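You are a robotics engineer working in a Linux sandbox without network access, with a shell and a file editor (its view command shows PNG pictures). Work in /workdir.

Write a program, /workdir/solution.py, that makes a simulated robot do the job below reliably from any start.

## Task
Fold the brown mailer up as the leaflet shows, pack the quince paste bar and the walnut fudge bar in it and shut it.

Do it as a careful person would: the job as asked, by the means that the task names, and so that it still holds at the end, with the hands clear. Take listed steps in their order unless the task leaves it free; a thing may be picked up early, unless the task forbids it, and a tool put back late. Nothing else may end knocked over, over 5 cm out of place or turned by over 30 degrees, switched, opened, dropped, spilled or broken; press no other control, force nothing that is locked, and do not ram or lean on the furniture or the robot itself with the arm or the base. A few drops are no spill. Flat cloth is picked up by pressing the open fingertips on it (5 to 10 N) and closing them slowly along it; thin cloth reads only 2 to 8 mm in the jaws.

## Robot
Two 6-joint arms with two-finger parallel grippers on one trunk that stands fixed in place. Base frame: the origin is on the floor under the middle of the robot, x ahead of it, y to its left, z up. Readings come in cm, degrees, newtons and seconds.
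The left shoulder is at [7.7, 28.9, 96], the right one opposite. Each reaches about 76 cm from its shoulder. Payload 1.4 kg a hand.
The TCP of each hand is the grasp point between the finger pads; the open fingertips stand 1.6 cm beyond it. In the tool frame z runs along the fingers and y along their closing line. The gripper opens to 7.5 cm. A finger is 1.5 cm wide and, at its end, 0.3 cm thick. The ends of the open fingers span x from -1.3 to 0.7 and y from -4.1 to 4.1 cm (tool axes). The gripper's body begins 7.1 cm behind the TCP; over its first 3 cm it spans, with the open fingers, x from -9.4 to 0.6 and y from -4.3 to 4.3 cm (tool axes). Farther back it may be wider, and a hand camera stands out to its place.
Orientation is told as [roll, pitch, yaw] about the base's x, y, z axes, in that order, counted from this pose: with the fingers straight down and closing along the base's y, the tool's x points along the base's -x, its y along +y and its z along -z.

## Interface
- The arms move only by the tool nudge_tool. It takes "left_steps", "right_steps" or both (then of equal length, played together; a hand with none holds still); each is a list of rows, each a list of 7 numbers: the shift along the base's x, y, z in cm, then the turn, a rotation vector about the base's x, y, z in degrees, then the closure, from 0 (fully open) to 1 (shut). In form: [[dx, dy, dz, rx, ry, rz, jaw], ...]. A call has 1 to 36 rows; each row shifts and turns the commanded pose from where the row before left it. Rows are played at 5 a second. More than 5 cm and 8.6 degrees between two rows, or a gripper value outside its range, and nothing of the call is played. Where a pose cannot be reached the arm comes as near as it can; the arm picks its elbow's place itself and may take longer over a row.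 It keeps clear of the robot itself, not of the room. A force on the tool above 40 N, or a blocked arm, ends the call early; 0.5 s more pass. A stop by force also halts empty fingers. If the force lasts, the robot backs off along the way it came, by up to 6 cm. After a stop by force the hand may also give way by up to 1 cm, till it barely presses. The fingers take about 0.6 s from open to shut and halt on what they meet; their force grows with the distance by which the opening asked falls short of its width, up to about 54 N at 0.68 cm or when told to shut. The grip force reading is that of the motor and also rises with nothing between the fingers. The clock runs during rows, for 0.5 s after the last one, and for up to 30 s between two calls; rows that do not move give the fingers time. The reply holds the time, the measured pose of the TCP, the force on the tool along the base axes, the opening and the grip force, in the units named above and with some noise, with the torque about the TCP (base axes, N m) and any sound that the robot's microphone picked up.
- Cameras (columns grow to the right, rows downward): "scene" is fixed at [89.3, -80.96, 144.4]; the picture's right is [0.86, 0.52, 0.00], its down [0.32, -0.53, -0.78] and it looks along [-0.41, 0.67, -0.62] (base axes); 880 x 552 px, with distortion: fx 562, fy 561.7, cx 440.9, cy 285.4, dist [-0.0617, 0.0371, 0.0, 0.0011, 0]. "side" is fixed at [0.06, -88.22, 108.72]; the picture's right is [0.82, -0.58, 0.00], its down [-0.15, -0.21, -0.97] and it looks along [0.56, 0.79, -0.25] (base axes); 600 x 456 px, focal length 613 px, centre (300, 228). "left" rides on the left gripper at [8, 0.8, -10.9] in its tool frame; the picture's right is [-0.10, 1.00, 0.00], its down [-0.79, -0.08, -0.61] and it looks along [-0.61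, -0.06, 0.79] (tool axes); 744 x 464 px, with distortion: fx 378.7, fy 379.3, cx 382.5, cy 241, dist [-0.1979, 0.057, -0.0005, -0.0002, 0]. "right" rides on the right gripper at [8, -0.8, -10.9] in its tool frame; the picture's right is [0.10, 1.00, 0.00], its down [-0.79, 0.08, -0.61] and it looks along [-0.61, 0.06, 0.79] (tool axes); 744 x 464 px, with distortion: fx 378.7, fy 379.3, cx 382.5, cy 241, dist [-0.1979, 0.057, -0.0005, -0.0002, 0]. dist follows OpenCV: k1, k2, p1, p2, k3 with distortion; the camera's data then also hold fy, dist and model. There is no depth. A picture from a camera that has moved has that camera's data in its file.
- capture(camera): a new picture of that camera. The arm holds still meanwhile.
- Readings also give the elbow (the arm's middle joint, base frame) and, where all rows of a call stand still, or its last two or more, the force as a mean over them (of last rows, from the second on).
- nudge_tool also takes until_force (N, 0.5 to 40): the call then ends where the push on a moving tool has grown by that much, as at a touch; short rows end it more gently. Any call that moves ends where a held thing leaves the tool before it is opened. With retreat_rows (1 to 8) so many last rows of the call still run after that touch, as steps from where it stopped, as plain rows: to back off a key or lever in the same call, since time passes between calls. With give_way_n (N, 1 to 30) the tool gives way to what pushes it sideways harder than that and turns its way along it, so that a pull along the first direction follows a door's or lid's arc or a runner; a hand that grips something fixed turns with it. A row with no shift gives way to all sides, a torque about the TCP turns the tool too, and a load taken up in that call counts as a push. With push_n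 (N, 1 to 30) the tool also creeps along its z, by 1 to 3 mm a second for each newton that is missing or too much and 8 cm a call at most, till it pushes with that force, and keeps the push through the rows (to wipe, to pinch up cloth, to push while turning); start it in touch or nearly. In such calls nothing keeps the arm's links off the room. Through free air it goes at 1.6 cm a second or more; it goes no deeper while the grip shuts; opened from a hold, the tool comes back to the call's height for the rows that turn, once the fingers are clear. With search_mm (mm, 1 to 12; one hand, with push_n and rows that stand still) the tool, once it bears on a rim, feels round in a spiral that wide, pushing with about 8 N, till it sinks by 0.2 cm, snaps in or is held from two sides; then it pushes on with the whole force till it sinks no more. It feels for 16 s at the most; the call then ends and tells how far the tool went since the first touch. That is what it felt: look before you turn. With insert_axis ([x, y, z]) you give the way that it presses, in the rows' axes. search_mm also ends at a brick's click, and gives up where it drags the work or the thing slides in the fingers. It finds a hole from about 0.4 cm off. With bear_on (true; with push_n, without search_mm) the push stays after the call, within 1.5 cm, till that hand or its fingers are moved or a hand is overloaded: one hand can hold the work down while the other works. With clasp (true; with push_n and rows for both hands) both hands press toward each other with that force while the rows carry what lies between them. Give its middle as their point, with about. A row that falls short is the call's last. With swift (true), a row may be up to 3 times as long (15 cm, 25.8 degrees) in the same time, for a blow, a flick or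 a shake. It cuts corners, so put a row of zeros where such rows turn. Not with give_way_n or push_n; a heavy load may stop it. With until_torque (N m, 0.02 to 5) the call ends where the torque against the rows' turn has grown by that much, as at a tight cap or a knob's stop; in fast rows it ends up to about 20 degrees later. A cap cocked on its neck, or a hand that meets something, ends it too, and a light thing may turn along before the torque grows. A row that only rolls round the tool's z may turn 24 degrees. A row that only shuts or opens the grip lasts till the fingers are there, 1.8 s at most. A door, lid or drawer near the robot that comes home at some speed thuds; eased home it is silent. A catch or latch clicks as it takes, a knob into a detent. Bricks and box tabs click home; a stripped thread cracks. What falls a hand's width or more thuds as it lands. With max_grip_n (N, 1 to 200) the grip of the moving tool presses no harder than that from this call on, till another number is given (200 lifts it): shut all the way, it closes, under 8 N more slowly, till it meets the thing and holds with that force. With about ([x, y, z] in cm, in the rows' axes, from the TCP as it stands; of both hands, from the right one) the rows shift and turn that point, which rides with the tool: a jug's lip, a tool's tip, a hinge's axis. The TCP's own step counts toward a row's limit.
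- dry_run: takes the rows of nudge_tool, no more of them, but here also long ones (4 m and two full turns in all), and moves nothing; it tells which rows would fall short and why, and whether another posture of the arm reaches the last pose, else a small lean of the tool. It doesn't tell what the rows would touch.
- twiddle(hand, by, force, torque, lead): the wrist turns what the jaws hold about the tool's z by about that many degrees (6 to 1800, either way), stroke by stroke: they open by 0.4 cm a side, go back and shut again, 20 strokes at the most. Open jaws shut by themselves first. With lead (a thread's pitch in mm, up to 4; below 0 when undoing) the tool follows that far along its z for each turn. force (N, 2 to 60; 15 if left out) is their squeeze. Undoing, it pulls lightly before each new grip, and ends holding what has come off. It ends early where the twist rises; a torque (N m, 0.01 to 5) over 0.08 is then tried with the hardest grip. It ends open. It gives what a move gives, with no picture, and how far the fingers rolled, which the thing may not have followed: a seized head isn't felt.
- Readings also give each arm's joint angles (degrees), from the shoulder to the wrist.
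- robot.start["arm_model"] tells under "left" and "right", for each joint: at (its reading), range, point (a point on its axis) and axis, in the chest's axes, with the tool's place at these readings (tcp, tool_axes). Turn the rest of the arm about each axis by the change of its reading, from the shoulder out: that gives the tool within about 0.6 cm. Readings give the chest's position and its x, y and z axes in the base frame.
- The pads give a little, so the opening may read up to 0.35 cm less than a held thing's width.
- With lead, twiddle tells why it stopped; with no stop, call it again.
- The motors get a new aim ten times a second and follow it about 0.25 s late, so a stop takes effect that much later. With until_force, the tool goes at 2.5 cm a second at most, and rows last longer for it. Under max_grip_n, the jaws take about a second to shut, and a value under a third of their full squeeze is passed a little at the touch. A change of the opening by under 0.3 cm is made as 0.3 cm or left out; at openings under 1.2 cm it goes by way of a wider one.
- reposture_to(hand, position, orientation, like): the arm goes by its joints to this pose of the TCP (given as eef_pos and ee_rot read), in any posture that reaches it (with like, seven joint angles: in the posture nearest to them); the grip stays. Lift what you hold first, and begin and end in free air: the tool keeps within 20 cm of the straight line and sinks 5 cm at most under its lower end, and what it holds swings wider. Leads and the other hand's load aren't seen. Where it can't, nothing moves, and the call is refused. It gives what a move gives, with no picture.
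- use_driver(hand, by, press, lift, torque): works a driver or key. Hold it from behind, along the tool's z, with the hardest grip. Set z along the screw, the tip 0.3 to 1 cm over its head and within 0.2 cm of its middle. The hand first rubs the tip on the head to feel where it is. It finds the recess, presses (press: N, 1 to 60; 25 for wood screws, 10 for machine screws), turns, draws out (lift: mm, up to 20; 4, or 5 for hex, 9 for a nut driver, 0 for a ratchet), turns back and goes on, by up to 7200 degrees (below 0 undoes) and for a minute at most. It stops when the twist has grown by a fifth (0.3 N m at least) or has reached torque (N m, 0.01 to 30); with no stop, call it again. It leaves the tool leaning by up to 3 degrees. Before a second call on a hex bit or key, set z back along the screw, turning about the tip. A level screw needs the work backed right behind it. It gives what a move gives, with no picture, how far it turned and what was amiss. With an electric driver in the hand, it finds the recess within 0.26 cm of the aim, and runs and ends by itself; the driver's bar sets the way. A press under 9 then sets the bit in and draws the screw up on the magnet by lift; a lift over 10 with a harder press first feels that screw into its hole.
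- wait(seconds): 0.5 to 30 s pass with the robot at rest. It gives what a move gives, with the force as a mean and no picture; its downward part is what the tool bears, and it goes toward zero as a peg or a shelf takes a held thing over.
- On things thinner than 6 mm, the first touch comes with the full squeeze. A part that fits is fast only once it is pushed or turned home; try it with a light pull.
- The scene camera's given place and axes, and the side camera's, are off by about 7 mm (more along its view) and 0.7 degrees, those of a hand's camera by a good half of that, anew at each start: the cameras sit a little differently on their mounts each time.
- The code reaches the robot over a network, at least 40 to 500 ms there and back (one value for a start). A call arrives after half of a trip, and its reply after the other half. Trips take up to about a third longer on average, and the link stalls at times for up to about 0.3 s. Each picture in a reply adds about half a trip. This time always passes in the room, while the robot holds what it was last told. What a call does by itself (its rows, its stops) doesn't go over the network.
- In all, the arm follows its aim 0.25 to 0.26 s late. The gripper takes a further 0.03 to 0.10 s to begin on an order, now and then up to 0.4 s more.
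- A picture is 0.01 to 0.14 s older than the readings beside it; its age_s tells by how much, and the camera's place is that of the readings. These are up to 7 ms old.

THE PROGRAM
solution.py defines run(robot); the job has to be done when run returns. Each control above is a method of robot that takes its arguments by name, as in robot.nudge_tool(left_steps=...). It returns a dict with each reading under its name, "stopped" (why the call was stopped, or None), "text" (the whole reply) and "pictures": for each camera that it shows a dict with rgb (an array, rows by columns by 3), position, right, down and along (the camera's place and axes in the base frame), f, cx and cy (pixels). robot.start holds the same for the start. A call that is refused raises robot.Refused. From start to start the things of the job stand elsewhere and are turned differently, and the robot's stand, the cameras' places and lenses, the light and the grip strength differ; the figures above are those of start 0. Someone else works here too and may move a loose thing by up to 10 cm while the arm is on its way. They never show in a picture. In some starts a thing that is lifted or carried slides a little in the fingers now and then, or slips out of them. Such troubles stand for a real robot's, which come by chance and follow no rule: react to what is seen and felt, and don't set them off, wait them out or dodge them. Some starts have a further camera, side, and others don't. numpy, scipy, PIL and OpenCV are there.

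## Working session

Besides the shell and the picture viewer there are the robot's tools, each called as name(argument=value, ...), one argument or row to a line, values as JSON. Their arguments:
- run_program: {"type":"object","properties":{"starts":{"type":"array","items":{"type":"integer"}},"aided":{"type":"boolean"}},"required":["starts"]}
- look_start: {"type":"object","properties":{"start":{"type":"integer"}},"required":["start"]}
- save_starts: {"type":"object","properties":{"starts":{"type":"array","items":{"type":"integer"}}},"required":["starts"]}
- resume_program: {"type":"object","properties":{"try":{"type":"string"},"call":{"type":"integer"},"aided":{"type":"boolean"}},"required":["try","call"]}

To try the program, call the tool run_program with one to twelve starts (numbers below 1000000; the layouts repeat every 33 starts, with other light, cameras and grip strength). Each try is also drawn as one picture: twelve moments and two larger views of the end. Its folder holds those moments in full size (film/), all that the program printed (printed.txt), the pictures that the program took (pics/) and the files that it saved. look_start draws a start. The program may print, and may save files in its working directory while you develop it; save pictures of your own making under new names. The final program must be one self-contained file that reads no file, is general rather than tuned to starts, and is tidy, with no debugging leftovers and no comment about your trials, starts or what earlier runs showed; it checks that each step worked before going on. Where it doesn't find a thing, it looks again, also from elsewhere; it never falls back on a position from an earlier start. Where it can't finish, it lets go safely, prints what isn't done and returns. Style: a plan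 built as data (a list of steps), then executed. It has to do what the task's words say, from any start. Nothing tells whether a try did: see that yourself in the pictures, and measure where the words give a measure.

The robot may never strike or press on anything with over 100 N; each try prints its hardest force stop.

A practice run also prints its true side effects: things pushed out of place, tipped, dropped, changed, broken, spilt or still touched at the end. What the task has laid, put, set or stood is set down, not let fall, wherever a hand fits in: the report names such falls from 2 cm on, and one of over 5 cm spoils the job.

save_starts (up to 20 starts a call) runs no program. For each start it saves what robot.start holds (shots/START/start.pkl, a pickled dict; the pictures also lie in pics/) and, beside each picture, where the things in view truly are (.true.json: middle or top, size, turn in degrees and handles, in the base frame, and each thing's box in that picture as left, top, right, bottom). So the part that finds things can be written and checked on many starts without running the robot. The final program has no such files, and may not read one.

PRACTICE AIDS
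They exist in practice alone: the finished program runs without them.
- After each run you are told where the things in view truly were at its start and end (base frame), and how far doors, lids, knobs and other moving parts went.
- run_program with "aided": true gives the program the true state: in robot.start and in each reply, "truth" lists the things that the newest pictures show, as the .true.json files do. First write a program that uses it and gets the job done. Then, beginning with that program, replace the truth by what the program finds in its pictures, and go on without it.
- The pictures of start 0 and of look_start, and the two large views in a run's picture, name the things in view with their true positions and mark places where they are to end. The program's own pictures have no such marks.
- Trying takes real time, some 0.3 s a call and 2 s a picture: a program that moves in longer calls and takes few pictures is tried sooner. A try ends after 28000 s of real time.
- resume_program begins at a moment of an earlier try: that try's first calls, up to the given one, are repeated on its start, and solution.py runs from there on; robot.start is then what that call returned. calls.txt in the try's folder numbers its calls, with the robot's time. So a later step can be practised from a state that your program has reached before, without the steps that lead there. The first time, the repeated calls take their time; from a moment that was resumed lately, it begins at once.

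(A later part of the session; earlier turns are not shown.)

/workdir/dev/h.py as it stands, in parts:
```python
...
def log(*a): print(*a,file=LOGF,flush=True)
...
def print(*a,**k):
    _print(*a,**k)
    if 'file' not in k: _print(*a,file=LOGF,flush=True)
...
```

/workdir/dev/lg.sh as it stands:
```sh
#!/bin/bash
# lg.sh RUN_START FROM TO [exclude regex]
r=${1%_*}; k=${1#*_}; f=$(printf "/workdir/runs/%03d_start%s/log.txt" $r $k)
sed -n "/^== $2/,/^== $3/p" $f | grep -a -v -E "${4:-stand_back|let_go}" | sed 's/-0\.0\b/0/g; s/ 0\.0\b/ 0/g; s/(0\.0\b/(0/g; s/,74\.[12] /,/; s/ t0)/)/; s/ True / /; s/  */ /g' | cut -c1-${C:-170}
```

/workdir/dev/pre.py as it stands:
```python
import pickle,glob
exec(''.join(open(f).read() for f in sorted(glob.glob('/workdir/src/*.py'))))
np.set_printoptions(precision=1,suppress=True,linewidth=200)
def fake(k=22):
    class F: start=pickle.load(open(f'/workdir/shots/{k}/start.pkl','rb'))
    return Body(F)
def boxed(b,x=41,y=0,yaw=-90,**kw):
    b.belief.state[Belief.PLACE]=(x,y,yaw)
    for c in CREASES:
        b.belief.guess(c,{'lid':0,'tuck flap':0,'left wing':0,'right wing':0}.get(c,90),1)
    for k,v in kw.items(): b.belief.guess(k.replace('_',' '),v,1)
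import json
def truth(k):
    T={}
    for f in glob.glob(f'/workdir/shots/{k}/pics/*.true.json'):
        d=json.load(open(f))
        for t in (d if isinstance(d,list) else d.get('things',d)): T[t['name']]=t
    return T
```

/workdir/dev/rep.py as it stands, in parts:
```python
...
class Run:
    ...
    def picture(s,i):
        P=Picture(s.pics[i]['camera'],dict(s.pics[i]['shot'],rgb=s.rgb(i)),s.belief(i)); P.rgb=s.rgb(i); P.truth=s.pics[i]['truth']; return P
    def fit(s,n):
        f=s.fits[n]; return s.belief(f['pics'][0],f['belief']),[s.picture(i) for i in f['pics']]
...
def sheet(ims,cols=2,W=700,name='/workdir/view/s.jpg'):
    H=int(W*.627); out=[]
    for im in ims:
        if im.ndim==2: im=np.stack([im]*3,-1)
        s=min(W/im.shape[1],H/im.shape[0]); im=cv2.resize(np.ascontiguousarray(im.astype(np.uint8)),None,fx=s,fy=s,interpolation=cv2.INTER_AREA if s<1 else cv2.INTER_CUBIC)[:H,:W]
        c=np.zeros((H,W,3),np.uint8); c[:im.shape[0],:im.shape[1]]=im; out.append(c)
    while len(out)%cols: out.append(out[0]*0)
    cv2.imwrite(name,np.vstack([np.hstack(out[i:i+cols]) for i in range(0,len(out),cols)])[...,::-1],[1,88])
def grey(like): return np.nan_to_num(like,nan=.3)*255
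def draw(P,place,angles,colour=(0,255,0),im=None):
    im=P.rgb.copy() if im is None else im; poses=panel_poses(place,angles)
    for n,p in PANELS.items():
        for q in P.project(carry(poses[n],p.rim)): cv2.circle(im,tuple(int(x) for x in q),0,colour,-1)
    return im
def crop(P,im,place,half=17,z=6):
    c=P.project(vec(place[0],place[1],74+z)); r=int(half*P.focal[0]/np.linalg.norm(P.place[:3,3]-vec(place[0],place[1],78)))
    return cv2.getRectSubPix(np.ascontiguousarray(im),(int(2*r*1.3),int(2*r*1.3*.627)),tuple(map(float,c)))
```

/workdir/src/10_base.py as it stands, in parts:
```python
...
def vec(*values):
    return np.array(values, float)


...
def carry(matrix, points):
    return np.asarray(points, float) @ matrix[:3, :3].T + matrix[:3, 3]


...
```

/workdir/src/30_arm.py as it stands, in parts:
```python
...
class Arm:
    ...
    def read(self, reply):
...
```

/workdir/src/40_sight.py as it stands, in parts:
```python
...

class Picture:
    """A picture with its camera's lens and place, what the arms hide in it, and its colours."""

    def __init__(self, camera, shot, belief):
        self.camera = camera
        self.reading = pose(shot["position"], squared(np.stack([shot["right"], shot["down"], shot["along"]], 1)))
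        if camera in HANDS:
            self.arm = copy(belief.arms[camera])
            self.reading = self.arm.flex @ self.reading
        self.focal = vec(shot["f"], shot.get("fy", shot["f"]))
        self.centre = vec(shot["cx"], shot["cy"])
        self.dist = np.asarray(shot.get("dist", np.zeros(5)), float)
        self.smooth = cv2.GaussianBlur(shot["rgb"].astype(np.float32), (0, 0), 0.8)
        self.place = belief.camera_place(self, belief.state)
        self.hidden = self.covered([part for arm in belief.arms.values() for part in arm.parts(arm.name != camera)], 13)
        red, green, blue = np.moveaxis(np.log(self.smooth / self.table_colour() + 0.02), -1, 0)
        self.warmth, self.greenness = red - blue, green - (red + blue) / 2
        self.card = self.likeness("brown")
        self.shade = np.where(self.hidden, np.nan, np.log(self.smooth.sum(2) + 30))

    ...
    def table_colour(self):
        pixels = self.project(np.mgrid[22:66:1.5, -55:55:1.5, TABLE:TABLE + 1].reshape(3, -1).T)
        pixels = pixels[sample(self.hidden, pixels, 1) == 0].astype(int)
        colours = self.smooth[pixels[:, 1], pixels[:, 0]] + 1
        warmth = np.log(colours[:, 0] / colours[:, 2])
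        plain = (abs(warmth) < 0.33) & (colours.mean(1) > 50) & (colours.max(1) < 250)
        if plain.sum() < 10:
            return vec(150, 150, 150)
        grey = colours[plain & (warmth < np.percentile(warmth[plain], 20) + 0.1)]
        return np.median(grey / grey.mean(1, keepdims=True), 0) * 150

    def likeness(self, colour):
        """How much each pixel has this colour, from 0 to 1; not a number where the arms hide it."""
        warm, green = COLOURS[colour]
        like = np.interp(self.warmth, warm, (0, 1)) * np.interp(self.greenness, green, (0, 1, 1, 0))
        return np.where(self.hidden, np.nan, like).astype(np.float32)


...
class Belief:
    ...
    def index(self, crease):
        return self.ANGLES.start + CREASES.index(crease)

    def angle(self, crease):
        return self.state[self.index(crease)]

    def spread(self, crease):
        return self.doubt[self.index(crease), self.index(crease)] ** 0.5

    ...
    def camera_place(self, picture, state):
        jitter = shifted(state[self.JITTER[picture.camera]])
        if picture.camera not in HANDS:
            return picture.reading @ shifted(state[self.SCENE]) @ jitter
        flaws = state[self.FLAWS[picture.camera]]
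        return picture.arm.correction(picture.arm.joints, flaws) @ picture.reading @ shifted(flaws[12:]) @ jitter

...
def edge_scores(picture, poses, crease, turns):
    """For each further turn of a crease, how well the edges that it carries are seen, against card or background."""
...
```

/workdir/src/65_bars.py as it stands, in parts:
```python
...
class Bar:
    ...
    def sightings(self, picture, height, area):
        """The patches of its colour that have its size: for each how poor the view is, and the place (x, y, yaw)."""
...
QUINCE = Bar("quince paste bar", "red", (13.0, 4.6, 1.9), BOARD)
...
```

```bash
cd /workdir; C=220 dev/lg.sh 64_27 10.1 10.2 'straighten|pry' | tail -24;  C=200 dev/lg.sh 64_27 12.1 99 'let_go' | grep -a -v stand_back | head -90
```

```text
 look#20 281 slr 359/372 err(0 -0.7 -0.7) Rtop=4/-1 Rin=5/9 | 
 282 roll_flap r(25.5 -1.2 6.1) 
 283 roll_flap r(21.4 -0.8 0.4)e(0.7 0.2 0)F(5 1 2) Rtop=0
 284 roll_flap r(19.5 -1.2 3.7) Rout=11 Rtop=7 Rin=18
 285 roll_flap r(16.7 -1.1 7.6) bwall=88 Rout=36
 286 roll_flap r(13.0 -1.0 9.6) bwall=86 Rbear=85 Rout=60
 287 roll_flap r(9.9 -1.2 8.9) Rfear=88 Rbear=88 Rout=82 Rtop=5 Rin=15
 288 roll_flap r(8.9 -1.0 7.7)e(1.1 0 -0.4)F(7 1 5) Rfear=94 Rbear=95 Rout=91 Rtop=13
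 289 roll_flap r(8.1 -1.0 6.9)e(1.2 0 -0.2)F(7 -3 8) Rfear=104 Rbear=106 Rtop=80
 290 roll_flap r(8.0 -1.1 6.9)e(1.1 -0.1 0.5)F(9 -4 13) Rtop=86 Rin=14
 291 roll_flap r(7.9 -1.1 6.9)e(1.1 -0.1 1.2)F(10 -4 16) 
 EXTRA 292 nudge_tool {'left hand out of reach, approached as far as the arm can': 'row 4 (row 4: the arm would meet the other arm; short by 0.3 cm and 1.0 degrees)'} None
 292 ease_off l(-2.3 -0.7 0.8) Rfear=103 Rbear=104
fold and lock the right side wall: the move was cut short (row 4 (row 4: the arm would meet the other arm; short by 0.3 cm and 1.0 degrees))
 EXTRA 293 nudge_tool {'left hand out of reach, approached as far as the arm can': 'row 1 (row 1: the arm would meet the other arm; short by 2.0 cm and 3.0 degrees)'} None
 293 let_go l(-2.5 -0.8 0.7) Rfear=98 Rbear=98 Rtop=88 Rin=24
 294 let_go r(7.4 -0.8 5.9) Rfear=90 Rbear=90 Rtop=90 Rin=22 M(41.3,0.9,y-89)
 295 let_go l(-2.2 -0.8 0.8) Rtop=92
 296 let_go l(-5.5 -6.9 8.2)e(-1.5 -2.2 -1.6) fwall=84 Rin=21
 297 let_go r(7.3 -0.7 6.0) Rtop=83 Rin=17 M(41.2,1.3,y-88)
 298 let_go r(7.9 -5.1 14.9) bwall=85 Rfear=86 Rbear=83 Rout=52 Rtop=53 Rin=11 M(40.6,1.8,y-91)
 299 stand_back l(-23.5 -12.0 24.3)e(-1.3 -1.8 -1.5) r(22.3 -10.6 25.8) 
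 look#21 303 slr 672/704 err(0 -0.5 -0.2) Rtop=59/53 Rin=4/11 | 
== 10.2 fold and lock the right side wall call 303 t662 M(40.6,1.8,y-91) err(0 -0.5 -0.2) Rtop=59/53 Rin=4/11
== 12.1 pack the quince paste bar call 390 t875 M(40.9,1.2,y-91) err(0.1 -0.5 0) Ltop=90/94 Lin=90/86 Rtop=89/93 Rin=90/86
 bar quince [71, 72, 73] [20.3 20. 90. ] err [-22.5 -22. -90. ]
 391 take_bar l(-24.7 -20.9 9.8) 
 bar quince [74] None err None
pack the quince paste bar: the quince paste bar has been moved
 look#25 401 slr 676/709 err(0.1 -0.6 -0.1) Ltop=90/94 Lin=90/86 Rtop=89/93 Rin=90/86 | 
== 12.2 pack the quince paste bar call 401 t891 M(40.9,1.2,y-91) err(0.1 -0.6 -0.1) Ltop=90/94 Lin=90/86 Rtop=89/93 Rin=90/86
 bar quince [75, 76, 77] [ 42.9 41. 180. ] err [ 0.1 -1. 0. ]
 402 take_bar l(-40.2 -4.7 9.6) 
 bar quince [78] [ 43.2 42.1 180. ] err [0.4 0.1 0. ]
 404 take_bar l(-41.4 1.6 4.3) 
 bar quince [79] [43.6 41.8 0. ] err [ 0.8 -0.2 0. ]
 406 take_bar l(-41.3 1.5 0.7) 
 407 take_bar l(-41.3 1.5 0.6)w4.51 g6 
 quince paste bar [42.4 42.1 76.1] y0 t1
 408 take_bar l(-41.2 1.0 1.7)e(0.3 -0.4 -0.4)w4.51 g6 
 quince paste bar [38.1 23.5 76.5] y-90 t10
 409 pack_bar l(-22.1 -3.5 2.2)e(-0.1 -0.5 -0.3)w4.51 g6 r(22.4 -9.9 25.6) 
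 look#26 411 sr 383/377 err(0.3 -0.8 -0.3) tuck=10/14 Ltop=90/94 Lin=90/86 Rtop=89/93 Rin=90/86 | 
 quince paste bar [39.7 1.7 82.3] y-91 t10
 412 pack_bar l(-0.3 -1.8 8.1)e(-0.3 -0.3 -0.4)w4.51 g5 
 quince paste bar [40.5 1.5 79.7] y-91 t10
 413 pack_bar l(-0.3 -0.9 5.5)e(-0.3 -0.3 -0.5)w4.51 g6 
 quince paste bar [40.8 1.6 75.6] y-91 t9
 414 set_bar_down l(-0.3 -0.5 1.5)e(-0.3 -0.3 0.8)w4.51 g6 
 415 set_bar_down l(-0.2 -0.2 1.5)e(-0.2 0 0.7) 
 416 set_bar_down l(0 0 9.8) 
 417 pack_bar l(-3.1 -2.1 13.9) 
 418 seen_in_box l(-3.2 -3.9 15.7) 
 bar quince [82] [40.7 0.7 88. ] err [-0.1 -0.9 -1. ]
 look#27 423 slr 633/688 err(0 -0.5 -0.7) tuck=10/14 Ltop=90/94 Lin=90/86 Rtop=89/93 Rin=90/86 | 
== 13.1 pack the walnut fudge bar call 423 t935 M(40.8,1.2,y-90) err(0 -0.5 -0.7) tuck=10/14 Ltop=90/94 Lin=90/86 Rtop=89/93 Rin=90/86
 bar walnut [83, 84, 85] [ 42.5 -41.5 1. ] err [-0.2 -0.4 0. ]
 424 take_bar r(42.5 -3.8 9.3) 
 bar walnut [86] [ 42.5 -41.8 180. ] err [-0.2 -0.7 -1. ]
 426 take_bar r(42.5 2.4 4.0) 
 bar walnut [87] [ 42.6 -41.6 180. ] err [-0.1 -0.5 -1. ]
 428 take_bar r(42.5 2.1 0.5) 
 429 take_bar r(42.5 2.1 0.4)w4.32 g7 
 walnut fudge bar [ 42.1 -40.9 76. ] y1 t1
 430 take_bar r(42.3 1.5 1.6)e(-0.2 -0.7 -0.6)w4.32 g7 
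 walnut fudge bar [ 37.3 -21.1 76.4] y90 t10
 431 pack_bar r(22.1 -3.5 2.0)e(0.1 -0.5 -0.5)w4.32 g6 l(-22.2 -10.5 26.0) 
 look#28 433 sl 469/523 err(0.1 -0.3 -0.5) Ltop=90/94 Lin=90/86 Rtop=89/93 Rin=90/86 | 
 walnut fudge bar [39.2 0.6 82.2] y90 t10
 434 pack_bar r(0.4 -2.0 7.9)e(0.4 -0.5 -0.6)w4.32 g7 
 walnut fudge bar [40.2 0.8 80. ] y91 t10
 435 pack_bar r(0.2 -0.9 5.7)e(0.2 -0.3 -0.3)w4.32 g7 
 walnut fudge bar [40.5 0.7 77.4] y90 t9
 436 set_bar_down r(0.3 -0.6 3.0)e(0.3 -0.4 0.5)F(2 -3 4)w4.32 g7 
 walnut fudge bar [40.7 0.8 77. ] y89 t0
 437 set_bar_down r(0.1 -0.3 3.2) 
 438 set_bar_down r(0.2 -0.4 11.4) 
 439 pack_bar r(3.2 -2.5 15.2)e(0.2 -0.3 -0.5) 
 440 seen_in_box r(3.3 -4.3 15.4) 
 bar walnut [90] None err None
 look#29 445 slr 679/732 err(0.1 -0.4 -0.7) Ltop=90/94 Lin=90/86 Rtop=89/93 Rin=90/86 | 
== 13.2 pack the walnut fudge bar call 445 t978 M(40.8,1.2,y-90) err(0.1 -0.4 -0.7) Ltop=90/94 Lin=90/86 Rtop=89/93 Rin=90/86
 446 seen_in_box l(-3.2 -3.9 15.8) 
 bar walnut [94] None err None
 look#30 451 slr 679/732 err(0.1 -0.5 -0.7) Ltop=90/94 Lin=90/86 Rtop=89/93 Rin=90/86 | 
 bar walnut [95, 96, 97] [42.1 3.9 88.5] err [ 1.4 3.1 -0.5]
 452 take_bar l(-9.0 1.3 9.7) lid=-12
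 bar walnut [98] None err None
pack the walnut fudge bar: the walnut fudge bar has been moved
 look#31 462 slr 671/734 err(0.1 -0.4 0.2) Ltop=90/94 Lin=90/86 Rtop=89/93 Rin=90/86 | 
== 13.3 pack the walnut fudge bar call 462 t1004 M(40.8,1.2,y-91) err(0.1 -0.4 0.2) Ltop=90/94 Lin=90/86 Rtop=89/93 Rin=90/86
 bar walnut [99, 100, 101] [42. 3.9 87.8] err [ 1.2 3.1 -1.2]
 463 take_bar l(-9.1 1.6 9.8) lid=-12
 bar walnut [102] None err None
pack the walnut fudge bar: the walnut fudge bar has been moved
 look#32 473 slr 662/732 err(0.1 -0.4 -0.4) Ltop=90/94 Lin=90/86 Rtop=89/93 Rin=90/86 | 
== 13.4 pack the walnut fudge bar call 473 t1022 M(40.9,1.2,y-91) err(0.1 -0.4 -0.4) Ltop=90/94 Lin=90/86 Rtop=89/93 Rin=90/86
 bar walnut [103, 104, 105] [42. 3.9 87.2] err [ 1.2 3.1 -1.8]
 474 take_bar l(-9.1 1.2 10.0) lid=-11
 bar walnut [106] None err None
pack the walnut fudge bar: the walnut fudge bar has been moved
 look#33 484 slr 670/716 err(0.1 -0.4 -0.3) tuck=10/13 Ltop=90/94 Lin=90/86 Rtop=89/93 Rin=90/86 | 
Not done: pack the walnut fudge bar; fold the left wing; fold the right wing; fold the tuck flap; shut the lid
END 13.4 call 484 t1040 cpu28 pics 110 M(40.9,1.2,y-91) err(0.1 -0.4 -0.3) tuck=10/13 Ltop=90/94 Lin=90/86 Rtop=89/93 Rin=90/86
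tries 7.2 10.2 12.2 13.2 13.3 13.4
```

```bash
cd /workdir; cat dev/rep.py; cat dev/pic.py; ls runs/064_start27/pics | sed -n '70,76p;88,97p'
```

```text
exec(open('/workdir/dev/pre.py').read())
import os
class Run:
    def __init__(s,name):
        r,k=name.split('_'); s.dir=f'/workdir/runs/{int(r):03d}_start{k}'; s.k=int(k)
        s.pics,s.fits=pickle.load(open(s.dir+'/looks.pkl','rb'))
        s.files=sorted((f for f in glob.glob(s.dir+'/pics/*.png') if not os.path.basename(f).startswith('000')),key=lambda f:int(os.path.basename(f).split('_')[0]))[-len(s.pics):]
    def belief(s,i,data=None):
        p=s.pics[i]; arms={}
        for h,d in p['arms'].items():
            a=Arm.__new__(Arm); vars(a).update(d); arms[h]=a
        B=Belief(arms); B.state=p['state'].copy()
        if data: vars(B).update({k:(v.copy() if hasattr(v,'copy') else v) for k,v in data.items()})
        return B
    def rgb(s,i): return cv2.imread(s.files[i])[...,::-1]
    def picture(s,i):
        P=Picture(s.pics[i]['camera'],dict(s.pics[i]['shot'],rgb=s.rgb(i)),s.belief(i)); P.rgb=s.rgb(i); P.truth=s.pics[i]['truth']; return P
    def fit(s,n):
        f=s.fits[n]; return s.belief(f['pics'][0],f['belief']),[s.picture(i) for i in f['pics']]
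def true_state(T):
    m=T['brown mailer']; return np.r_[m['centre'][:2],m['yaw']],np.array([T.get('brown mailer '+c.replace('wing','lid wing'),{'now':0})['now'] for c in CREASES])
def sheet(ims,cols=2,W=700,name='/workdir/view/s.jpg'):
    H=int(W*.627); out=[]
    for im in ims:
        if im.ndim==2: im=np.stack([im]*3,-1)
        s=min(W/im.shape[1],H/im.shape[0]); im=cv2.resize(np.ascontiguousarray(im.astype(np.uint8)),None,fx=s,fy=s,interpolation=cv2.INTER_AREA if s<1 else cv2.INTER_CUBIC)[:H,:W]
        c=np.zeros((H,W,3),np.uint8); c[:im.shape[0],:im.shape[1]]=im; out.append(c)
    while len(out)%cols: out.append(out[0]*0)
    cv2.imwrite(name,np.vstack([np.hstack(out[i:i+cols]) for i in range(0,len(out),cols)])[...,::-1],[1,88])
def grey(like): return np.nan_to_num(like,nan=.3)*255
def draw(P,place,angles,colour=(0,255,0),im=None):
    im=P.rgb.copy() if im is None else im; poses=panel_poses(place,angles)
    for n,p in PANELS.items():
        for q in P.project(carry(poses[n],p.rim)): cv2.circle(im,tuple(int(x) for x in q),0,colour,-1)
    return im
def crop(P,im,place,half=17,z=6):
    c=P.project(vec(place[0],place[1],74+z)); r=int(half*P.focal[0]/np.linalg.norm(P.place[:3,3]-vec(place[0],place[1],78)))
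    return cv2.getRectSubPix(np.ascontiguousarray(im),(int(2*r*1.3),int(2*r*1.3*.627)),tuple(map(float,c)))
#!/usr/bin/env python3
"""pic.py RUN_START pattern[,pattern] [cols] [width] -> view/s.jpg (patterns: names in pics/ or film/)"""
import sys,glob,cv2,numpy as np,os
r,k=sys.argv[1].split('_'); run=f'/workdir/runs/{int(r):03d}_start{k}'
fs=[f for p in sys.argv[2].split(',') for f in sorted(glob.glob(f'{run}/pics/{p}*.png') if not p.startswith('f') else glob.glob(f'{run}/film/{p[1:]}*.png'))]
cols=int(sys.argv[3]) if len(sys.argv)>3 else 2; W=int(sys.argv[4]) if len(sys.argv)>4 else 700; H=int(W*.627); ims=[]
for f in fs:
    im=cv2.imread(f); s=min(W/im.shape[1],H/im.shape[0]); im=cv2.resize(im,None,fx=s,fy=s,interpolation=cv2.INTER_AREA)[:H,:W]
    c=np.zeros((H,W,3),np.uint8); c[:im.shape[0],:im.shape[1]]=im; cv2.putText(c,os.path.basename(f)[:-4],(5,18),0,.55,(0,255,0),2); ims.append(c)
while len(ims)%cols: ims.append(ims[0]*0)
cv2.imwrite('/workdir/view/s.jpg',np.vstack([np.hstack(ims[i:i+cols]) for i in range(0,len(ims),cols)]),[1,88]); print(len(fs))
088_left.png
089_right.json
089_right.png
108_scene.json
108_scene.png
109_left.json
109_left.png
150_left.png
151_right.json
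151_right.png
180_scene.json
180_scene.png
181_left.json
181_left.png
182_right.json
182_right.png
200_scene.json
```

```bash
cd /workdir; cat > /tmp/a.py <<'E'
exec(open('/workdir/dev/rep.py').read())
R=Run('64_27'); ims=[]
for i in (71,72,73):
    P=R.picture(i); s=list(QUINCE.sightings(P,0,True)); print(i,P.camera,s)
    if any(abs(p[0]-20)<3 for _,p in s): ims+= [P.rgb,grey(P.likeness('red'))]
for i in (90,94):
    P=R.picture(i); ims+=[P.rgb,grey(P.likeness('yellow'))]
sheet(ims,2,600)
E
python3 /tmp/a.py
```

```text
71 scene [(np.float64(138.15629035029502), array([42.9, 41.1,  0. ]))]
72 left []
73 right []
```

View /workdir/view/s.jpg

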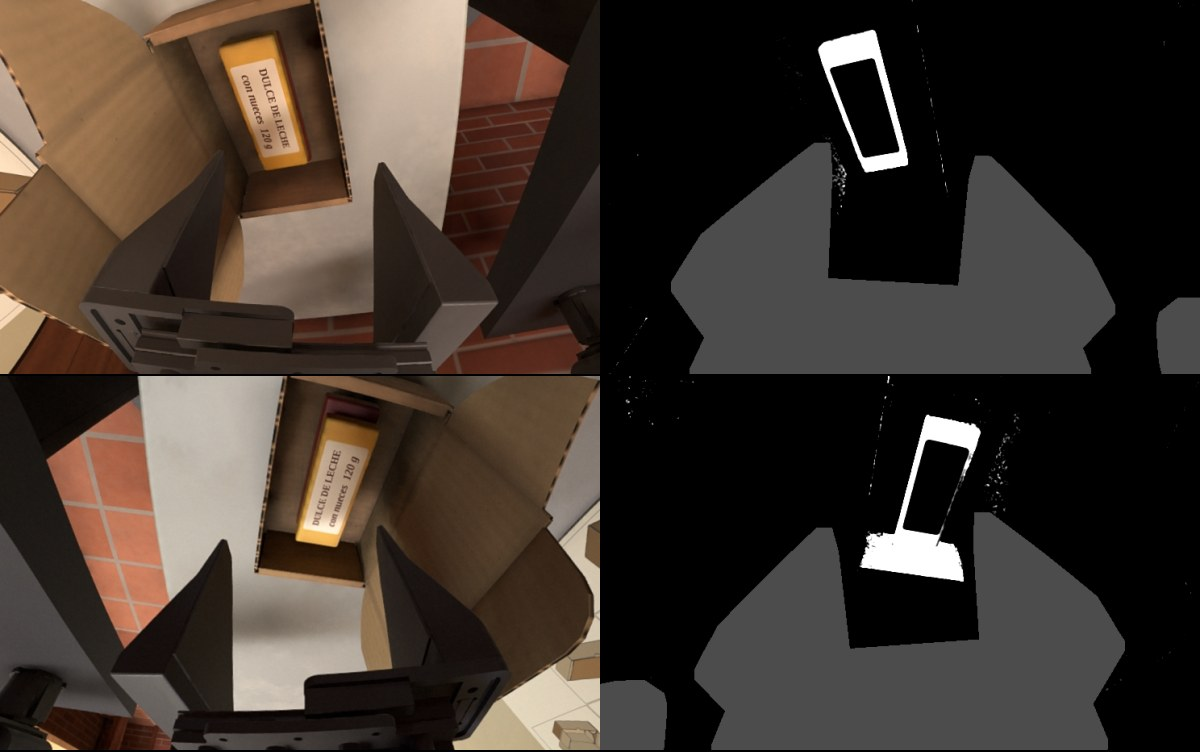

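```bash
cd /workdir; C=170 dev/lg.sh 64_8 4.1 99 'let_go|stand_back|hold_down' | sed -E 's/F\([^)]*\)//g' | grep -a -v " pry .*[^=0-9] *$" | head -70; for r in 64_0 64_15 64_22 64_27; do echo $r; dev/lg.sh $r 4.1 8.1 | grep -a -E "^==|look#|:" | cut -c1-150; done
```

```text
== 4.1 raise the front wall call 68 t91 M(43.3,9.2,y178) err(-0.7 0 0.6) 
 69 raise_front_wall r(2.8 4.7 10.2) 
 76 pry l(3.1 -11.7 0.5) r(2.9 1.0 0.7) fwall=4
 77 pry l(3.1 -11.7 1.0) r(2.9 1.0 0.7) fwall=9
 78 pry l(3.1 -11.6 1.4)e(0.1 0 -0.5) r(2.9 1.0 0.7) fwall=12
 79 pry l(3.1 -11.4 2.1)e(0.1 -0.1 -0.6) r(2.9 1.0 0.7) fwall=19
 80 pry l(2.8 -5.2 3.7)e(-0.2 5.9 0.4) r(2.9 1.0 0.7) fwall=4
 look#11 84 slr 173/240 err(-0.7 0.2 0.7) fwall=8/4 | 
 89 pry l(3.0 -11.4 0.7) r(2.8 1.2 0.7) fwall=10
 90 pry l(3.0 -11.3 1.2) r(2.8 1.2 0.7) fwall=15
 91 pry l(3.0 -11.2 1.6) r(2.8 1.2 0.7) fwall=19
 92 pry l(3.0 -11.1 2.0)e(0 0.3 -0.4) r(2.8 1.2 0.7) fwall=23
 93 pry l(3.0 -10.9 2.5)e(0 0.3 -0.6) r(2.8 1.2 0.7) fwall=28
 94 pry l(3.0 -10.2 3.5)e(0 0.6 -0.3) r(2.8 1.2 0.7) fwall=40
 95 pry l(3.0 -15.0 9.3) r(2.8 1.2 0.7) fwall=17
 look#12 98 slr 209/287 err(-0.7 0.2 0.6) | 
 99 slip_under l(2.9 -13.7 0.4) 
 100 slip_under l(3.4 -10.4 0.5)e(0.4 0.8 0.2) 
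 101 slip_under l(2.7 -10.4 0.5) 
 102 slip_under l(2.8 -10.2 0.5) 
 103 overfold_wall l(3.0 -9.6 1.7) fwall=31
 104 overfold_wall l(3.1 -9.0 2.8) fwall=42
 105 overfold_wall l(3.1 -8.5 3.3)e(0.1 -0.5 -0.9) fwall=50
 106 overfold_wall l(3.1 -6.7 4.3)e(0.1 -0.2 -0.4) fwall=78
 107 overfold_wall l(3.2 -4.7 5.0) fwall=102
 108 overfold_wall l(3.1 -3.7 4.6) fwall=116
 109 overfold_wall l(3.1 -3.6 4.6) 
 111 overfold_wall l(3.0 -9.0 3.4) fwall=66
 112 ease_off l(3.0 -15.0 8.3) r(2.9 4.2 9.3) 
 look#13 116 slr 737/1009 err(-0.6 0.1 0.3) fwall=55/66 | 
== 4.2 raise the front wall call 116 t174 M(43.3,9.2,y178) err(-0.6 0.1 0.3) fwall=55/66
 117 raise_front_wall r(2.8 4.8 10.2) 
 120 slip_under l(2.6 -13.7 0.4)e(-0.4 -0.4 0.1) 
 121 slip_under l(3.5 -10.4 0.5)e(0.5 0.9 0.2) 
 122 slip_under l(2.6 -10.5 0.6)e(-0.4 0 0.3) 
 123 slip_under l(3.0 -10.1 0.4) 
 124 overfold_wall l(3.3 -9.5 2.4)e(0.3 0.5 0.7) 
 125 overfold_wall l(3.2 -8.7 3.6)e(0.2 0.4 0.4) 
 126 overfold_wall l(3.1 -7.6 4.2) 
 127 overfold_wall l(3.1 -6.4 4.4) fwall=82
 128 overfold_wall l(3.0 -5.2 4.0)e(0 -0.4 -0.7) fwall=99
 129 overfold_wall l(3.0 -4.2 3.8)e(0 -0.5 -0.6) fwall=114
 130 overfold_wall l(3.0 -4.1 3.7)e(0 -0.4 -0.6) fwall=117
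 132 overfold_wall l(2.9 -9.0 3.5) fwall=68
 133 ease_off l(3.0 -15.0 8.5) r(3.1 4.5 9.1)e(0.2 0.3 -0.6) 
 look#14 137 slr 743/1016 err(-0.7 0.1 0.3) fwall=57/68 | 
== 4.3 raise the front wall call 137 t212 M(43.3,9.2,y178) err(-0.7 0.1 0.3) fwall=57/68
 138 raise_front_wall r(2.7 4.9 10.2) 
 141 slip_under l(2.7 -13.6 0.3) 
 142 slip_under l(3.5 -10.4 0.6)e(0.5 0.8 0.3) 
 143 slip_under l(2.6 -10.4 0.7)e(-0.4 0.1 0.4) 
 144 slip_under l(2.9 -10.2 0.4) 
 145 overfold_wall l(3.3 -9.4 2.5)e(0.3 0.6 0.8) 
 146 overfold_wall l(3.3 -8.7 3.7)e(0.3 0.5 0.5) 
 147 overfold_wall l(3.1 -7.6 4.0) 
 148 overfold_wall l(3.0 -6.5 4.3) fwall=80
 149 overfold_wall l(2.9 -5.2 4.1)e(-0.1 -0.4 -0.6) fwall=99
 150 overfold_wall l(3.0 -4.1 3.7)e(0 -0.4 -0.6) fwall=116
 151 overfold_wall l(3.0 -4.1 3.7)e(0 -0.4 -0.7) 
 153 overfold_wall l(3.0 -9.1 3.5) fwall=68
 154 ease_off l(3.1 -15.1 8.6) r(2.8 4.2 9.4) 
 look#15 158 slr 734/1010 err(-0.7 0.2 0.3) fwall=57/68 | 
Not done: raise the front wall; raise the back wall; stand both walls upright; turn the mailer to face the robot; fold the left ears in; fold the right ears in; fold and 
END 4.3 call 158 t251 cpu11 pics 51 M(43.3,9.2,y178) err(-0.7 0.2 0.3) fwall=57/68
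tries 4.2 4.3
64_0
== 4.1 raise the front wall call 89 t134 M(42.4,-8.7,y0) err(0.9 -0.1 -0.5) 
 look#13 104 slr 316/379 err(0.9 -0.3 -0.4) | 
 look#14 116 slr 321/380 err(0.9 -0.3 -0.4) | 
 look#15 130 slr 313/355 err(0.9 -0.3 -0.3) | 
 look#16 148 slr 852/1055 err(0.9 -0.2 -0.3) | 
== 5.1 raise the back wall call 148 t237 M(42.4,-8.7,y0) err(0.9 -0.2 -0.3) 
 look#17 164 slr False 244/645 err(0.9 -0.2 -0.3) tuck=11/2 | 
 look#18 164 slr False 244/645 err(0.9 -0.7 -0.3) tuck=11/2 | 
raise the back wall: the mailer is not to be seen
 look#19 174 slr 843/1055 err(0.9 -0.3 -0.3) | 
== 5.2 raise the back wall call 174 t282 M(42.4,-8.7,y0) err(0.9 -0.3 -0.3) 
 look#20 192 slr 387/504 err(0.9 0 -0.2) | 
 look#21 219 slr 803/1120 err(0.9 -0.3 -0.2) | 
== 6.1 stand both walls upright call 219 t374 M(42.4,-8.7,y0) err(0.9 -0.3 -0.2) 
 look#22 237 slr 797/1064 err(1.0 -0.3 -0.1) Lfear=-16/-11 | 
== 7.1 turn the mailer to face the robot call 237 t410 M(42.3,-8.4,y0) err(1.0 -0.3 -0.1) Lfear=-16/-11
 look#23 247 slr 867/1109 err(1.0 -0.1 -0.3) | 
== 7.2 turn the mailer to face the robot call 247 t434 M(40.6,-1.6,y-72) err(1.0 -0.1 -0.3) 
 look#24 257 slr 894/1039 err(1.0 -0.2 -0.4) | 
== 8.1 fold the left ears in call 257 t452 M(40.2,0.3,y-90) err(1.0 -0.2 -0.4) 
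64_15
== 4.1 raise the front wall call 79 t112 M(38.3,8.7,y179) err(0.2 0.4 0.6) 
 look#11 95 slr 202/359 err(0.2 0.5 0.7) | 
 look#12 109 slr 205/374 err(0.2 0.5 0.7) | 
 look#13 127 slr 654/806 err(0.3 0.4 0.4) | 
== 5.1 raise the back wall call 127 t195 M(38.3,8.7,y179) err(0.3 0.4 0.4) 
 look#14 145 slr 207/294 err(0.1 0.1 0.2) | 
 look#15 172 slr 653/808 err(0.2 0.3 0.7) | 
== 6.1 stand both walls upright call 172 t287 M(38.3,8.7,y179) err(0.2 0.3 0.7) 
 look#16 190 slr 584/766 err(0.2 0.4 0.7) lid=-4/-8 Lfear=-7/-1 | 
== 7.1 turn the mailer to face the robot call 190 t323 M(38.3,7.9,y179) err(0.2 0.4 0.7) lid=-4/-8 Lfear=-7/-1
 look#17 200 slr 836/857 err(0.5 0.3 0.4) | 
== 7.2 turn the mailer to face the robot call 200 t346 M(40.4,1.4,y-109) err(0.5 0.3 0.4) 
 look#18 210 slr 878/913 err(0.5 0.2 0.8) | 
== 8.1 fold the left ears in call 210 t364 M(40.9,-0.5,y-91) err(0.5 0.2 0.8) 
64_22
== 4.1 raise the front wall call 60 t84 M(39.1,-9.0,y0) err(-0.2 0 -0.4) 
 look#11 75 slr 356/383 err(-0.2 -0.2 -0.4) | 
 look#12 87 slr 348/375 err(-0.2 -0.2 -0.3) | 
 look#13 99 slr 355/379 err(-0.2 -0.2 -0.4) | 
 look#14 111 slr 354/379 err(-0.2 -0.2 -0.4) | 
raise the front wall: the front wall does not come off the table
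 look#15 121 slr 866/933 err(-0.2 -0.1 0.7) | 
== 4.2 raise the front wall call 121 t189 M(39.1,-8.9,y-1) err(-0.2 -0.1 0.7) 
 look#16 138 slr 357/376 err(-0.2 -0.3 0.6) | 
 look#17 156 slr 963/1029 err(-0.2 0 0.7) | 
== 5.1 raise the back wall call 156 t253 M(39.1,-8.9,y-1) err(-0.2 0 0.7) 
 look#18 171 slr 438/470 err(-0.3 0.2 0.7) | 
 look#19 183 slr 438/463 err(-0.3 0.2 0.7) | 
 look#20 197 slr 428/464 err(-0.3 0.2 0.7) | 
 look#21 224 slr 885/1091 err(-0.2 -0.2 0.5) | 
== 6.1 stand both walls upright call 224 t386 M(39.1,-8.8,y-1) err(-0.2 -0.2 0.5) 
 look#22 242 slr 859/1049 err(-0.2 -0.1 0.6) lid=-7/-4 | 
== 7.1 turn the mailer to face the robot call 242 t423 M(38.9,-8.5,y-1) err(-0.2 -0.1 0.6) lid=-7/-4
 look#23 252 slr 856/1003 err(-0.1 0.1 0.3) | 
== 7.2 turn the mailer to face the robot call 252 t447 M(40.8,-1.9,y-72) err(-0.1 0.1 0.3) 
 look#24 262 slr 911/1031 err(-0.1 0 0) | 
== 8.1 fold the left ears in call 262 t465 M(41.3,0.0,y-90) err(-0.1 0 0) 
64_27
== 4.1 raise the front wall call 71 t131 M(44.8,-8.4,y6) err(-0.1 -0.6 -0.3) 
 look#11 88 slr 189/206 err(-0.2 -0.8 -0.6) fwall=14/11 | 
 look#12 106 slr 658/685 err(-0.1 -0.6 -0.2) | 
== 5.1 raise the back wall call 106 t203 M(44.8,-8.4,y6) err(-0.1 -0.6 -0.2) 
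 look#13 124 slr 398/431 err(-0.2 -0.3 -0.2) | 
 look#14 151 slr 576/752 err(-0.2 -0.6 -0.9) fwall=63/58 | 
== 6.1 stand both walls upright call 151 t307 M(44.9,-7.9,y7) err(-0.2 -0.6 -0.9) fwall=63/58
 look#15 169 slr 577/711 err(-0.2 -0.4 -0.7) | 
== 7.1 turn the mailer to face the robot call 169 t350 M(45.2,-7.0,y6) err(-0.2 -0.4 -0.7) 
 look#16 179 slr 727/776 err(0 -0.5 -0.4) | 
== 7.2 turn the mailer to face the robot call 179 t377 M(41.8,-1.3,y-70) err(0 -0.5 -0.4) 
 look#17 189 slr 800/835 err(-0.1 -0.5 -0.6) | 
== 8.1 fold the left ears in call 189 t397 M(41.3,0.6,y-89) err(-0.1 -0.5 -0.6) 
```

```bash
cd /workdir; cat > /tmp/a.py <<'E'
exec(open('/workdir/dev/rep.py').read())
R=Run('64_8'); ims=[]
B,Ps=R.fit(13); st=R.fits[13]['after']
print(B.angle('front wall'),B.spread('front wall'))
s,d,seen,met=B.fit(Ps); print('first fit',s[B.index('front wall')])
poses=B.poses(s); ang=np.arange(40,90,3.)
for P in Ps: print(P.camera,np.round(edge_scores(P,poses,'front wall',ang-s[B.index('front wall')]),0))
print(ang)
for P in Ps:
    P.place=B.camera_place(P,st)
    im=draw(P,st[B.PLACE],st[B.ANGLES]); c=carry(B.poses(st)['floor'],(0,-7,0))
    ims+=[crop(P,im,c,13,2),crop(P,grey(P.card).astype(np.uint8),c,13,2)]
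sheet(ims,2,560)
E
python3 /tmp/a.py
```

```text
68.0 10.099504938362077
first fit 52.98165697281151
scene [-15.   5.  17.  18.  19.  21.  16.  22.  26.  25.  22.   6.   3.   5.  10.   7.  -0.]
left [23. 28. 34. 46. 49. 49. 38. 37. 50. 53. 45. 26. 22. 19. 16. 14. 14.]
right [29. 32. 34. 35. 36. 37. 38. 40. 40. 41. 41. 41. 40. 37. 31. 21. 16.]
[40. 43. 46. 49. 52. 55. 58. 61. 64. 67. 70. 73. 76. 79. 82. 85. 88.]
```

View /workdir/view/s.jpg

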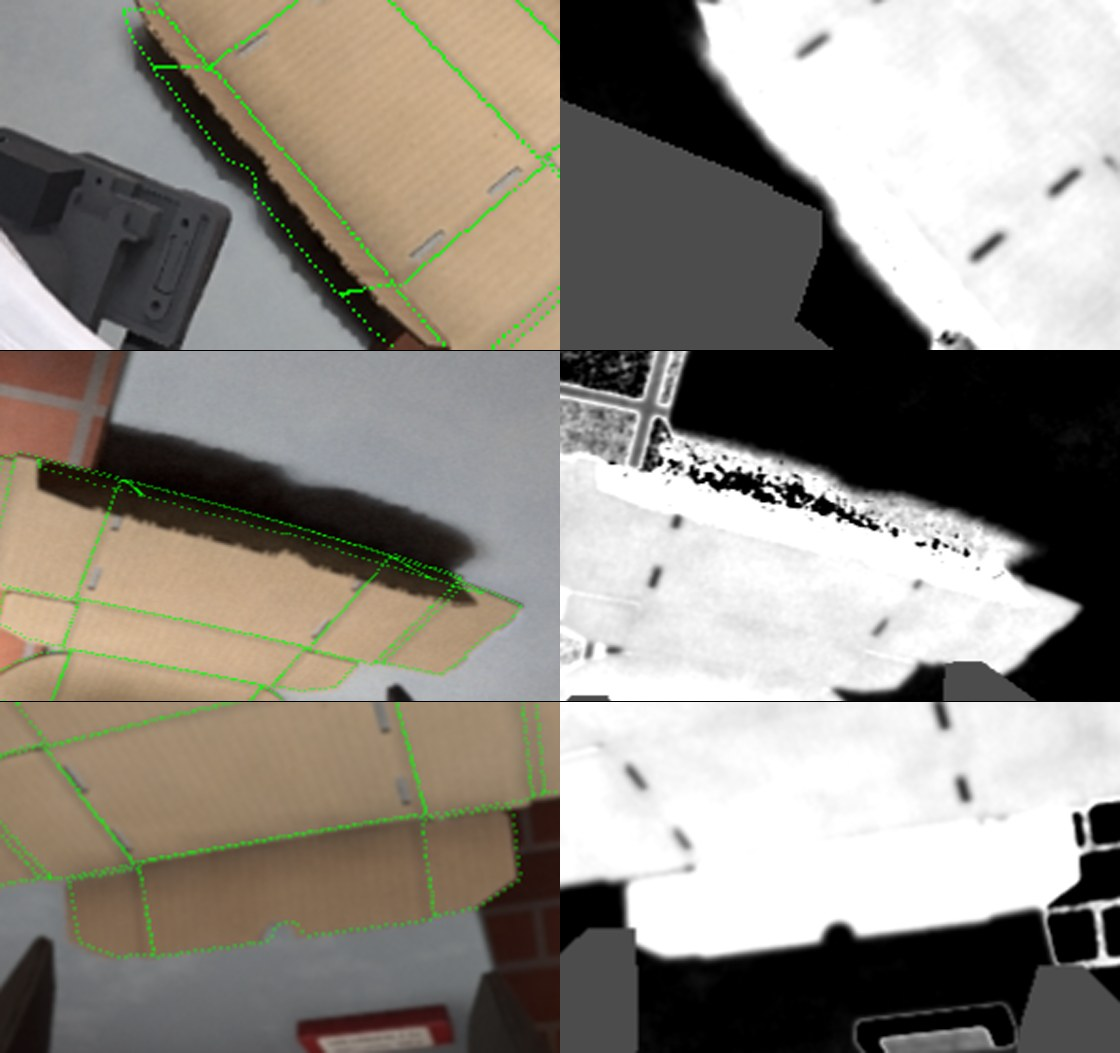

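```bash
cd /workdir; cat dev/t_fit.py; cat dev/pre.py | head -30; ls runs | grep -E "^06[2-4]|^05[78]" | tr '\n' ' '
```

```text
"""re-run recorded looks with the present code; print angle errors > LIM (new/old)"""
exec(open('/workdir/dev/rep.py').read())
import sys,time
E=[];O=[];PL=[];t0=time.time(); LIM=float(os.environ.get('LIM',5))
for name in sys.argv[1:]:
    R=Run(name)
    for n,f in enumerate(R.fits):
        if not int(os.environ.get('FROM',4))<=int(f['tag'].split('.')[0]): continue
        T=R.pics[f['pics'][-1]]['truth']; pl,an=true_state(T); B,ps=R.fit(n)
        if T['brown mailer']['tilt']>3: continue
        if 'loose' not in f['belief']: B.loose=[c for c in CREASES if 'top' not in c]; B.loosen(0,0)
        ok=B.learn(ps); e=B.state[45:61]-an; o=f['after'][45:61]-an; p=B.place-pl; p[2]=wrap(p[2])
        for x in (e,o):
            for i,c in enumerate(CREASES):
                if 'top' in c: x[i+1]+=x[i]; x[i]=0
        E.append(e);O.append(o);PL.append(p)
        bad=['%s=%.0f:%+.0f(%+.0f)'%(c,an[i],e[i],o[i]) for i,c in enumerate(CREASES) if abs(e[i])>LIM]
        if bad or not ok: print(name,n,f['tag'],ok,p,*bad)
E,O=abs(np.array(E)),abs(np.array(O)); print(len(E),'looks %.1fs each'%((time.time()-t0)/len(E)),'new',[(E>x).sum() for x in (3,5,10)],'old',[(O>x).sum() for x in (3,5,10)],'place rms',np.sqrt(np.mean(np.square(PL),0)).round(2).tolist())
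import pickle,glob
exec(''.join(open(f).read() for f in sorted(glob.glob('/workdir/src/*.py'))))
np.set_printoptions(precision=1,suppress=True,linewidth=200)
def fake(k=22):
    class F: start=pickle.load(open(f'/workdir/shots/{k}/start.pkl','rb'))
    return Body(F)
def boxed(b,x=41,y=0,yaw=-90,**kw):
    b.belief.state[Belief.PLACE]=(x,y,yaw)
    for c in CREASES:
        b.belief.guess(c,{'lid':0,'tuck flap':0,'left wing':0,'right wing':0}.get(c,90),1)
    for k,v in kw.items(): b.belief.guess(k.replace('_',' '),v,1)
import json
def truth(k):
    T={}
    for f in glob.glob(f'/workdir/shots/{k}/pics/*.true.json'):
        d=json.load(open(f))
        for t in (d if isinstance(d,list) else d.get('things',d)): T[t['name']]=t
    return T
057_start0 057_start13 057_start22 057_start8 058_start0 058_start10 058_start13 058_start21 058_start22 058_start8 062_start0 062_start10 062_start15 062_start21 062_start22 062_start8 063_start0 064_start0 064_start15 064_start22 064_start27 064_start8 
```

```bash
cd /workdir; (python3 dev/t_fit.py 64_8 62_8 62_0 64_15 62_10 > /tmp/o1.txt 2>&1 & python3 dev/t_fit.py 64_22 64_27 62_21 58_13 62_15 > /tmp/o2.txt 2>&1; wait); cat /tmp/o1.txt /tmp/o2.txt | cut -c1-200
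```

```text
64_8 13 4.1 True [-0.6  0.1  0.3] front wall=66:-12(-12)
64_8 14 4.2 True [-0.7  0.1  0.3] front wall=68:-11(-11)
64_8 15 4.3 True [-0.7  0.2  0.3] front wall=68:-11(-11)
62_0 31 6.1 True [ 1.  -0.3 -0.3] left front ear=-10:-5(-5)
62_0 37 10.1 True [ 1.  -0.2 -0.3] right front ear=90:-10(-10) right back ear=90:-9(-9) right outer wall=90:+6(+6) right inner wall=104:-43(-43)
62_0 40 11.1 True [ 1.2  0.  -0.4] left front ear=90:-8(-8) left back ear=90:-9(-9) left inner wall=105:-44(-44)
62_0 42 12.1 True [ 1.2 -0.1  0.5] lid=-9:+110(-0)
62_0 43 12.1 True [ 1.2 -0.1  0.5] lid=-9:+110(-0)
62_0 45 12.2 True [ 1.2 -0.2  0.8] lid=-9:+110(+1)
62_0 46 12.2 True [ 1.2 -0.2  0.8] lid=-9:+110(+1)
62_0 48 12.3 True [ 1.1 -0.1  0.4] lid=-9:+110(+1)
62_0 49 12.3 True [ 1.2 -0.2  0.5] lid=-9:+110(+1)
62_0 51 12.4 True [ 1.2 -0.1  0.5] lid=-9:+110(+1)
62_0 52 12.4 True [ 1.2 -0.1  0.5] lid=-9:+110(+1)
64_15 16 6.1 True [0.2 0.4 0.7] left front ear=-1:-6(-6)
62_10 26 5.1 True [0.1 0.4 0.5] left inner wall=-0:-31(-31)
62_10 27 5.2 True [0.1 0.2 0.3] left inner wall=-0:-30(-30)
62_10 28 6.1 True [0.  0.4 0.2] left front ear=-1:-7(-7) left inner wall=-0:-29(-29)
86 looks 2.1s each new [np.int64(42), np.int64(24), np.int64(16)] old [np.int64(26), np.int64(16), np.int64(8)] place rms [0.74, 0.28, 0.41]
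64_22 40 17.1 True [-0.1  0.  -0.1] left wing=89:-69(-69)
64_27 14 5.1 True [-0.2 -0.6 -0.9] front wall=58:+5(+5)
62_21 13 5.1 True [-0.1  0.6  0.2] tuck flap=8:-8(-8)
62_21 15 5.2 True [-0.1  0.5  0.5] back wall=61:-6(-6) lid=-0:+8(+8)
62_21 25 10.1 True [ 0.   0.5 -0.4] right front ear=90:-5(-5) right back ear=90:-8(-8) right inner wall=104:-29(-29)
62_15 11 4.1 True [0.4 0.3 0.7] front wall=10:-10(-10)
62_15 15 5.1 False [  7.3  -0.2 -28.7]
100 looks 1.9s each new [np.int64(20), np.int64(9), np.int64(3)] old [np.int64(26), np.int64(15), np.int64(3)] place rms [0.75, 0.39, 2.9]
```

```bash
cd /workdir; cp -r src /tmp/src_064; python3 - <<'E'
import re
p='src/40_sight.py'; s=open(p).read()
s=s.replace('''        red, green, blue = np.moveaxis(np.log(self.smooth / self.table_colour() + 0.02), -1, 0)
        self.warmth, self.greenness = red - blue, green - (red + blue) / 2
        self.card = self.likeness("brown")
''','''        colour, brightness = self.table_colour()
        red, green, blue = np.moveaxis(np.log(self.smooth / colour + 0.02), -1, 0)
        self.warmth, self.greenness = red - blue, green - (red + blue) / 2
        # Deep shadows are lit by the card beside them and take on its colour.
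        dark = cv2.dilate((self.smooth.mean(2) < DARK * brightness).astype(np.uint8), np.ones((3, 3), np.uint8))
        self.card = np.where(dark, np.nan, self.likeness("brown"))
''')
s=s.replace('''            return vec(150, 150, 150)
''','''            return vec(150, 150, 150), 0
''')
s=s.replace('''        return np.median(grey / grey.mean(1, keepdims=True), 0) * 150
''','''        return np.median(grey / grey.mean(1, keepdims=True), 0) * 150, np.median(grey)
''')
s=s.replace('''class Picture:''','''import os
DARK = float(os.environ.get("DARK", 0.25))


class Picture:''')
open(p,'w').write(s)
E
for d in 0.2 0.3; do (DARK=$d python3 dev/t_fit.py 64_8 62_8 62_0 64_15 62_10 64_22 64_27 62_21 62_15 > /tmp/o$d.txt 2>&1 &) ; done; sleep 400; cat /tmp/o0.2.txt /tmp/o0.3.txt | cut -c1-200
```

```text
(no output)
```

```bash
sleep 60; ps aux | grep t_fit | head -3; cat /tmp/o0.2.txt /tmp/o0.3.txt | cut -c1-200
```

```text
agent     9917  0.0  0.0   4320  2616 ?        S    20:54   0:00 grep t_fit
62_0 31 6.1 True [ 1.  -0.2 -0.2] left front ear=-10:-6(-5)
62_0 37 10.1 True [ 1.  -0.2 -0.3] right front ear=90:-10(-10) right back ear=90:-9(-9) right outer wall=90:+6(+6) right inner wall=104:-43(-43)
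62_0 40 11.1 True [ 1.2  0.  -0.4] left front ear=90:-6(-8) left back ear=90:-9(-9) left inner wall=105:-42(-44)
64_15 12 4.1 False [0.2 0.5 0.7]
62_10 26 5.1 False [ 0.7  6.4 -7.8] tuck flap=13:-13(+0)
62_10 27 5.2 True [0.1 0.2 0.3] left inner wall=-0:-31(-30)
62_10 28 6.1 True [0.  0.3 0.4] left outer wall=-1:-25(+1) left inner wall=-0:-28(-29)
64_22 40 17.1 True [-0.1 -0.1 -0.1] lid=92:-7(+1)
64_27 14 5.1 True [-0.2 -0.6 -0.9] front wall=58:+5(+5)
62_21 13 5.1 True [-0.1  0.6  0.3] tuck flap=8:-8(-8)
62_21 15 5.2 True [-0.   0.5  0.5] back wall=61:-6(-6) lid=-0:+8(+8)
62_21 25 10.1 True [ 0.   0.5 -0.4] right front ear=90:-5(-5) right back ear=90:-8(-8) right inner wall=104:-40(-29)
62_15 11 4.1 True [0.4 0.3 0.7] front wall=10:-10(-10)
62_15 15 5.1 False [  7.3  -0.2 -28.7]
174 looks 2.4s each new [np.int64(48), np.int64(21), np.int64(8)] old [np.int64(45), np.int64(25), np.int64(11)] place rms [0.77, 0.59, 2.29]
62_0 27 5.1 True [ 1.1 -0.  -0.2] left outer wall=0:-49(-0)
62_0 28 5.1 True [ 1.1  0.  -0.1] left outer wall=0:-48(-0)
62_0 29 5.1 True [ 1.   0.1 -0.1] left outer wall=0:-48(-0)
62_0 31 6.1 True [ 1.  -0.1 -0.2] left front ear=-10:-5(-5)
62_0 32 7.1 True [ 1.2 -0.1  0.2] left front ear=-10:-6(-1)
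62_0 34 8.1 True [ 1.1 -0.1  0. ] left front ear=86:+6(-0)
62_0 35 9.1 True [ 1.1 -0.1  0.1] left front ear=86:+6(-0)
62_0 37 10.1 True [ 1.1 -0.1 -0.2] right front ear=90:-10(-10) right back ear=90:-9(-9) right inner wall=104:-40(-43)
62_0 40 11.1 True [ 1.2  0.1 -0.3] left front ear=90:-8(-8) left back ear=90:-9(-9) left inner wall=105:-22(-44)
64_15 16 6.1 True [0.3 0.2 0.4] left front ear=-1:-5(-6)
62_10 27 5.2 True [0.1 0.3 0.1] front wall=55:+10(-2) left inner wall=-0:-30(-30)
62_10 28 6.1 True [ 0.   0.5 -0. ] left front ear=-1:-7(-7) left inner wall=-0:-30(-29)
62_10 31 8.1 True [0.1 0.4 0.1] left front ear=84:+6(+2)
62_10 32 9.1 True [0.1 0.5 0.2] left front ear=84:+6(+2)
64_22 40 17.1 True [-0.1 -0.  -0.1] lid=92:-7(+1)
64_27 14 5.1 True [-0.2 -0.6 -1. ] front wall=58:+6(+5)
64_27 18 8.1 True [-0.  -0.5 -0.7] left front ear=86:+6(+2)
62_21 13 5.1 True [-0.1  0.6  0.3] tuck flap=8:-8(-8)
62_21 17 6.1 True [-0.1  0.6  0.2] left front ear=-17:+10(+4)
62_21 25 10.1 True [-0.   0.5 -0.5] right front ear=90:-5(-5) right back ear=90:-8(-8) right inner wall=104:-40(-29)
62_15 11 4.1 True [0.4 0.3 0.7] front wall=10:-10(-10)
62_15 15 5.1 False [  7.3  -0.2 -28.7]
174 looks 2.4s each new [np.int64(57), np.int64(29), np.int64(11)] old [np.int64(45), np.int64(25), np.int64(11)] place rms [0.77, 0.34, 2.22]
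```

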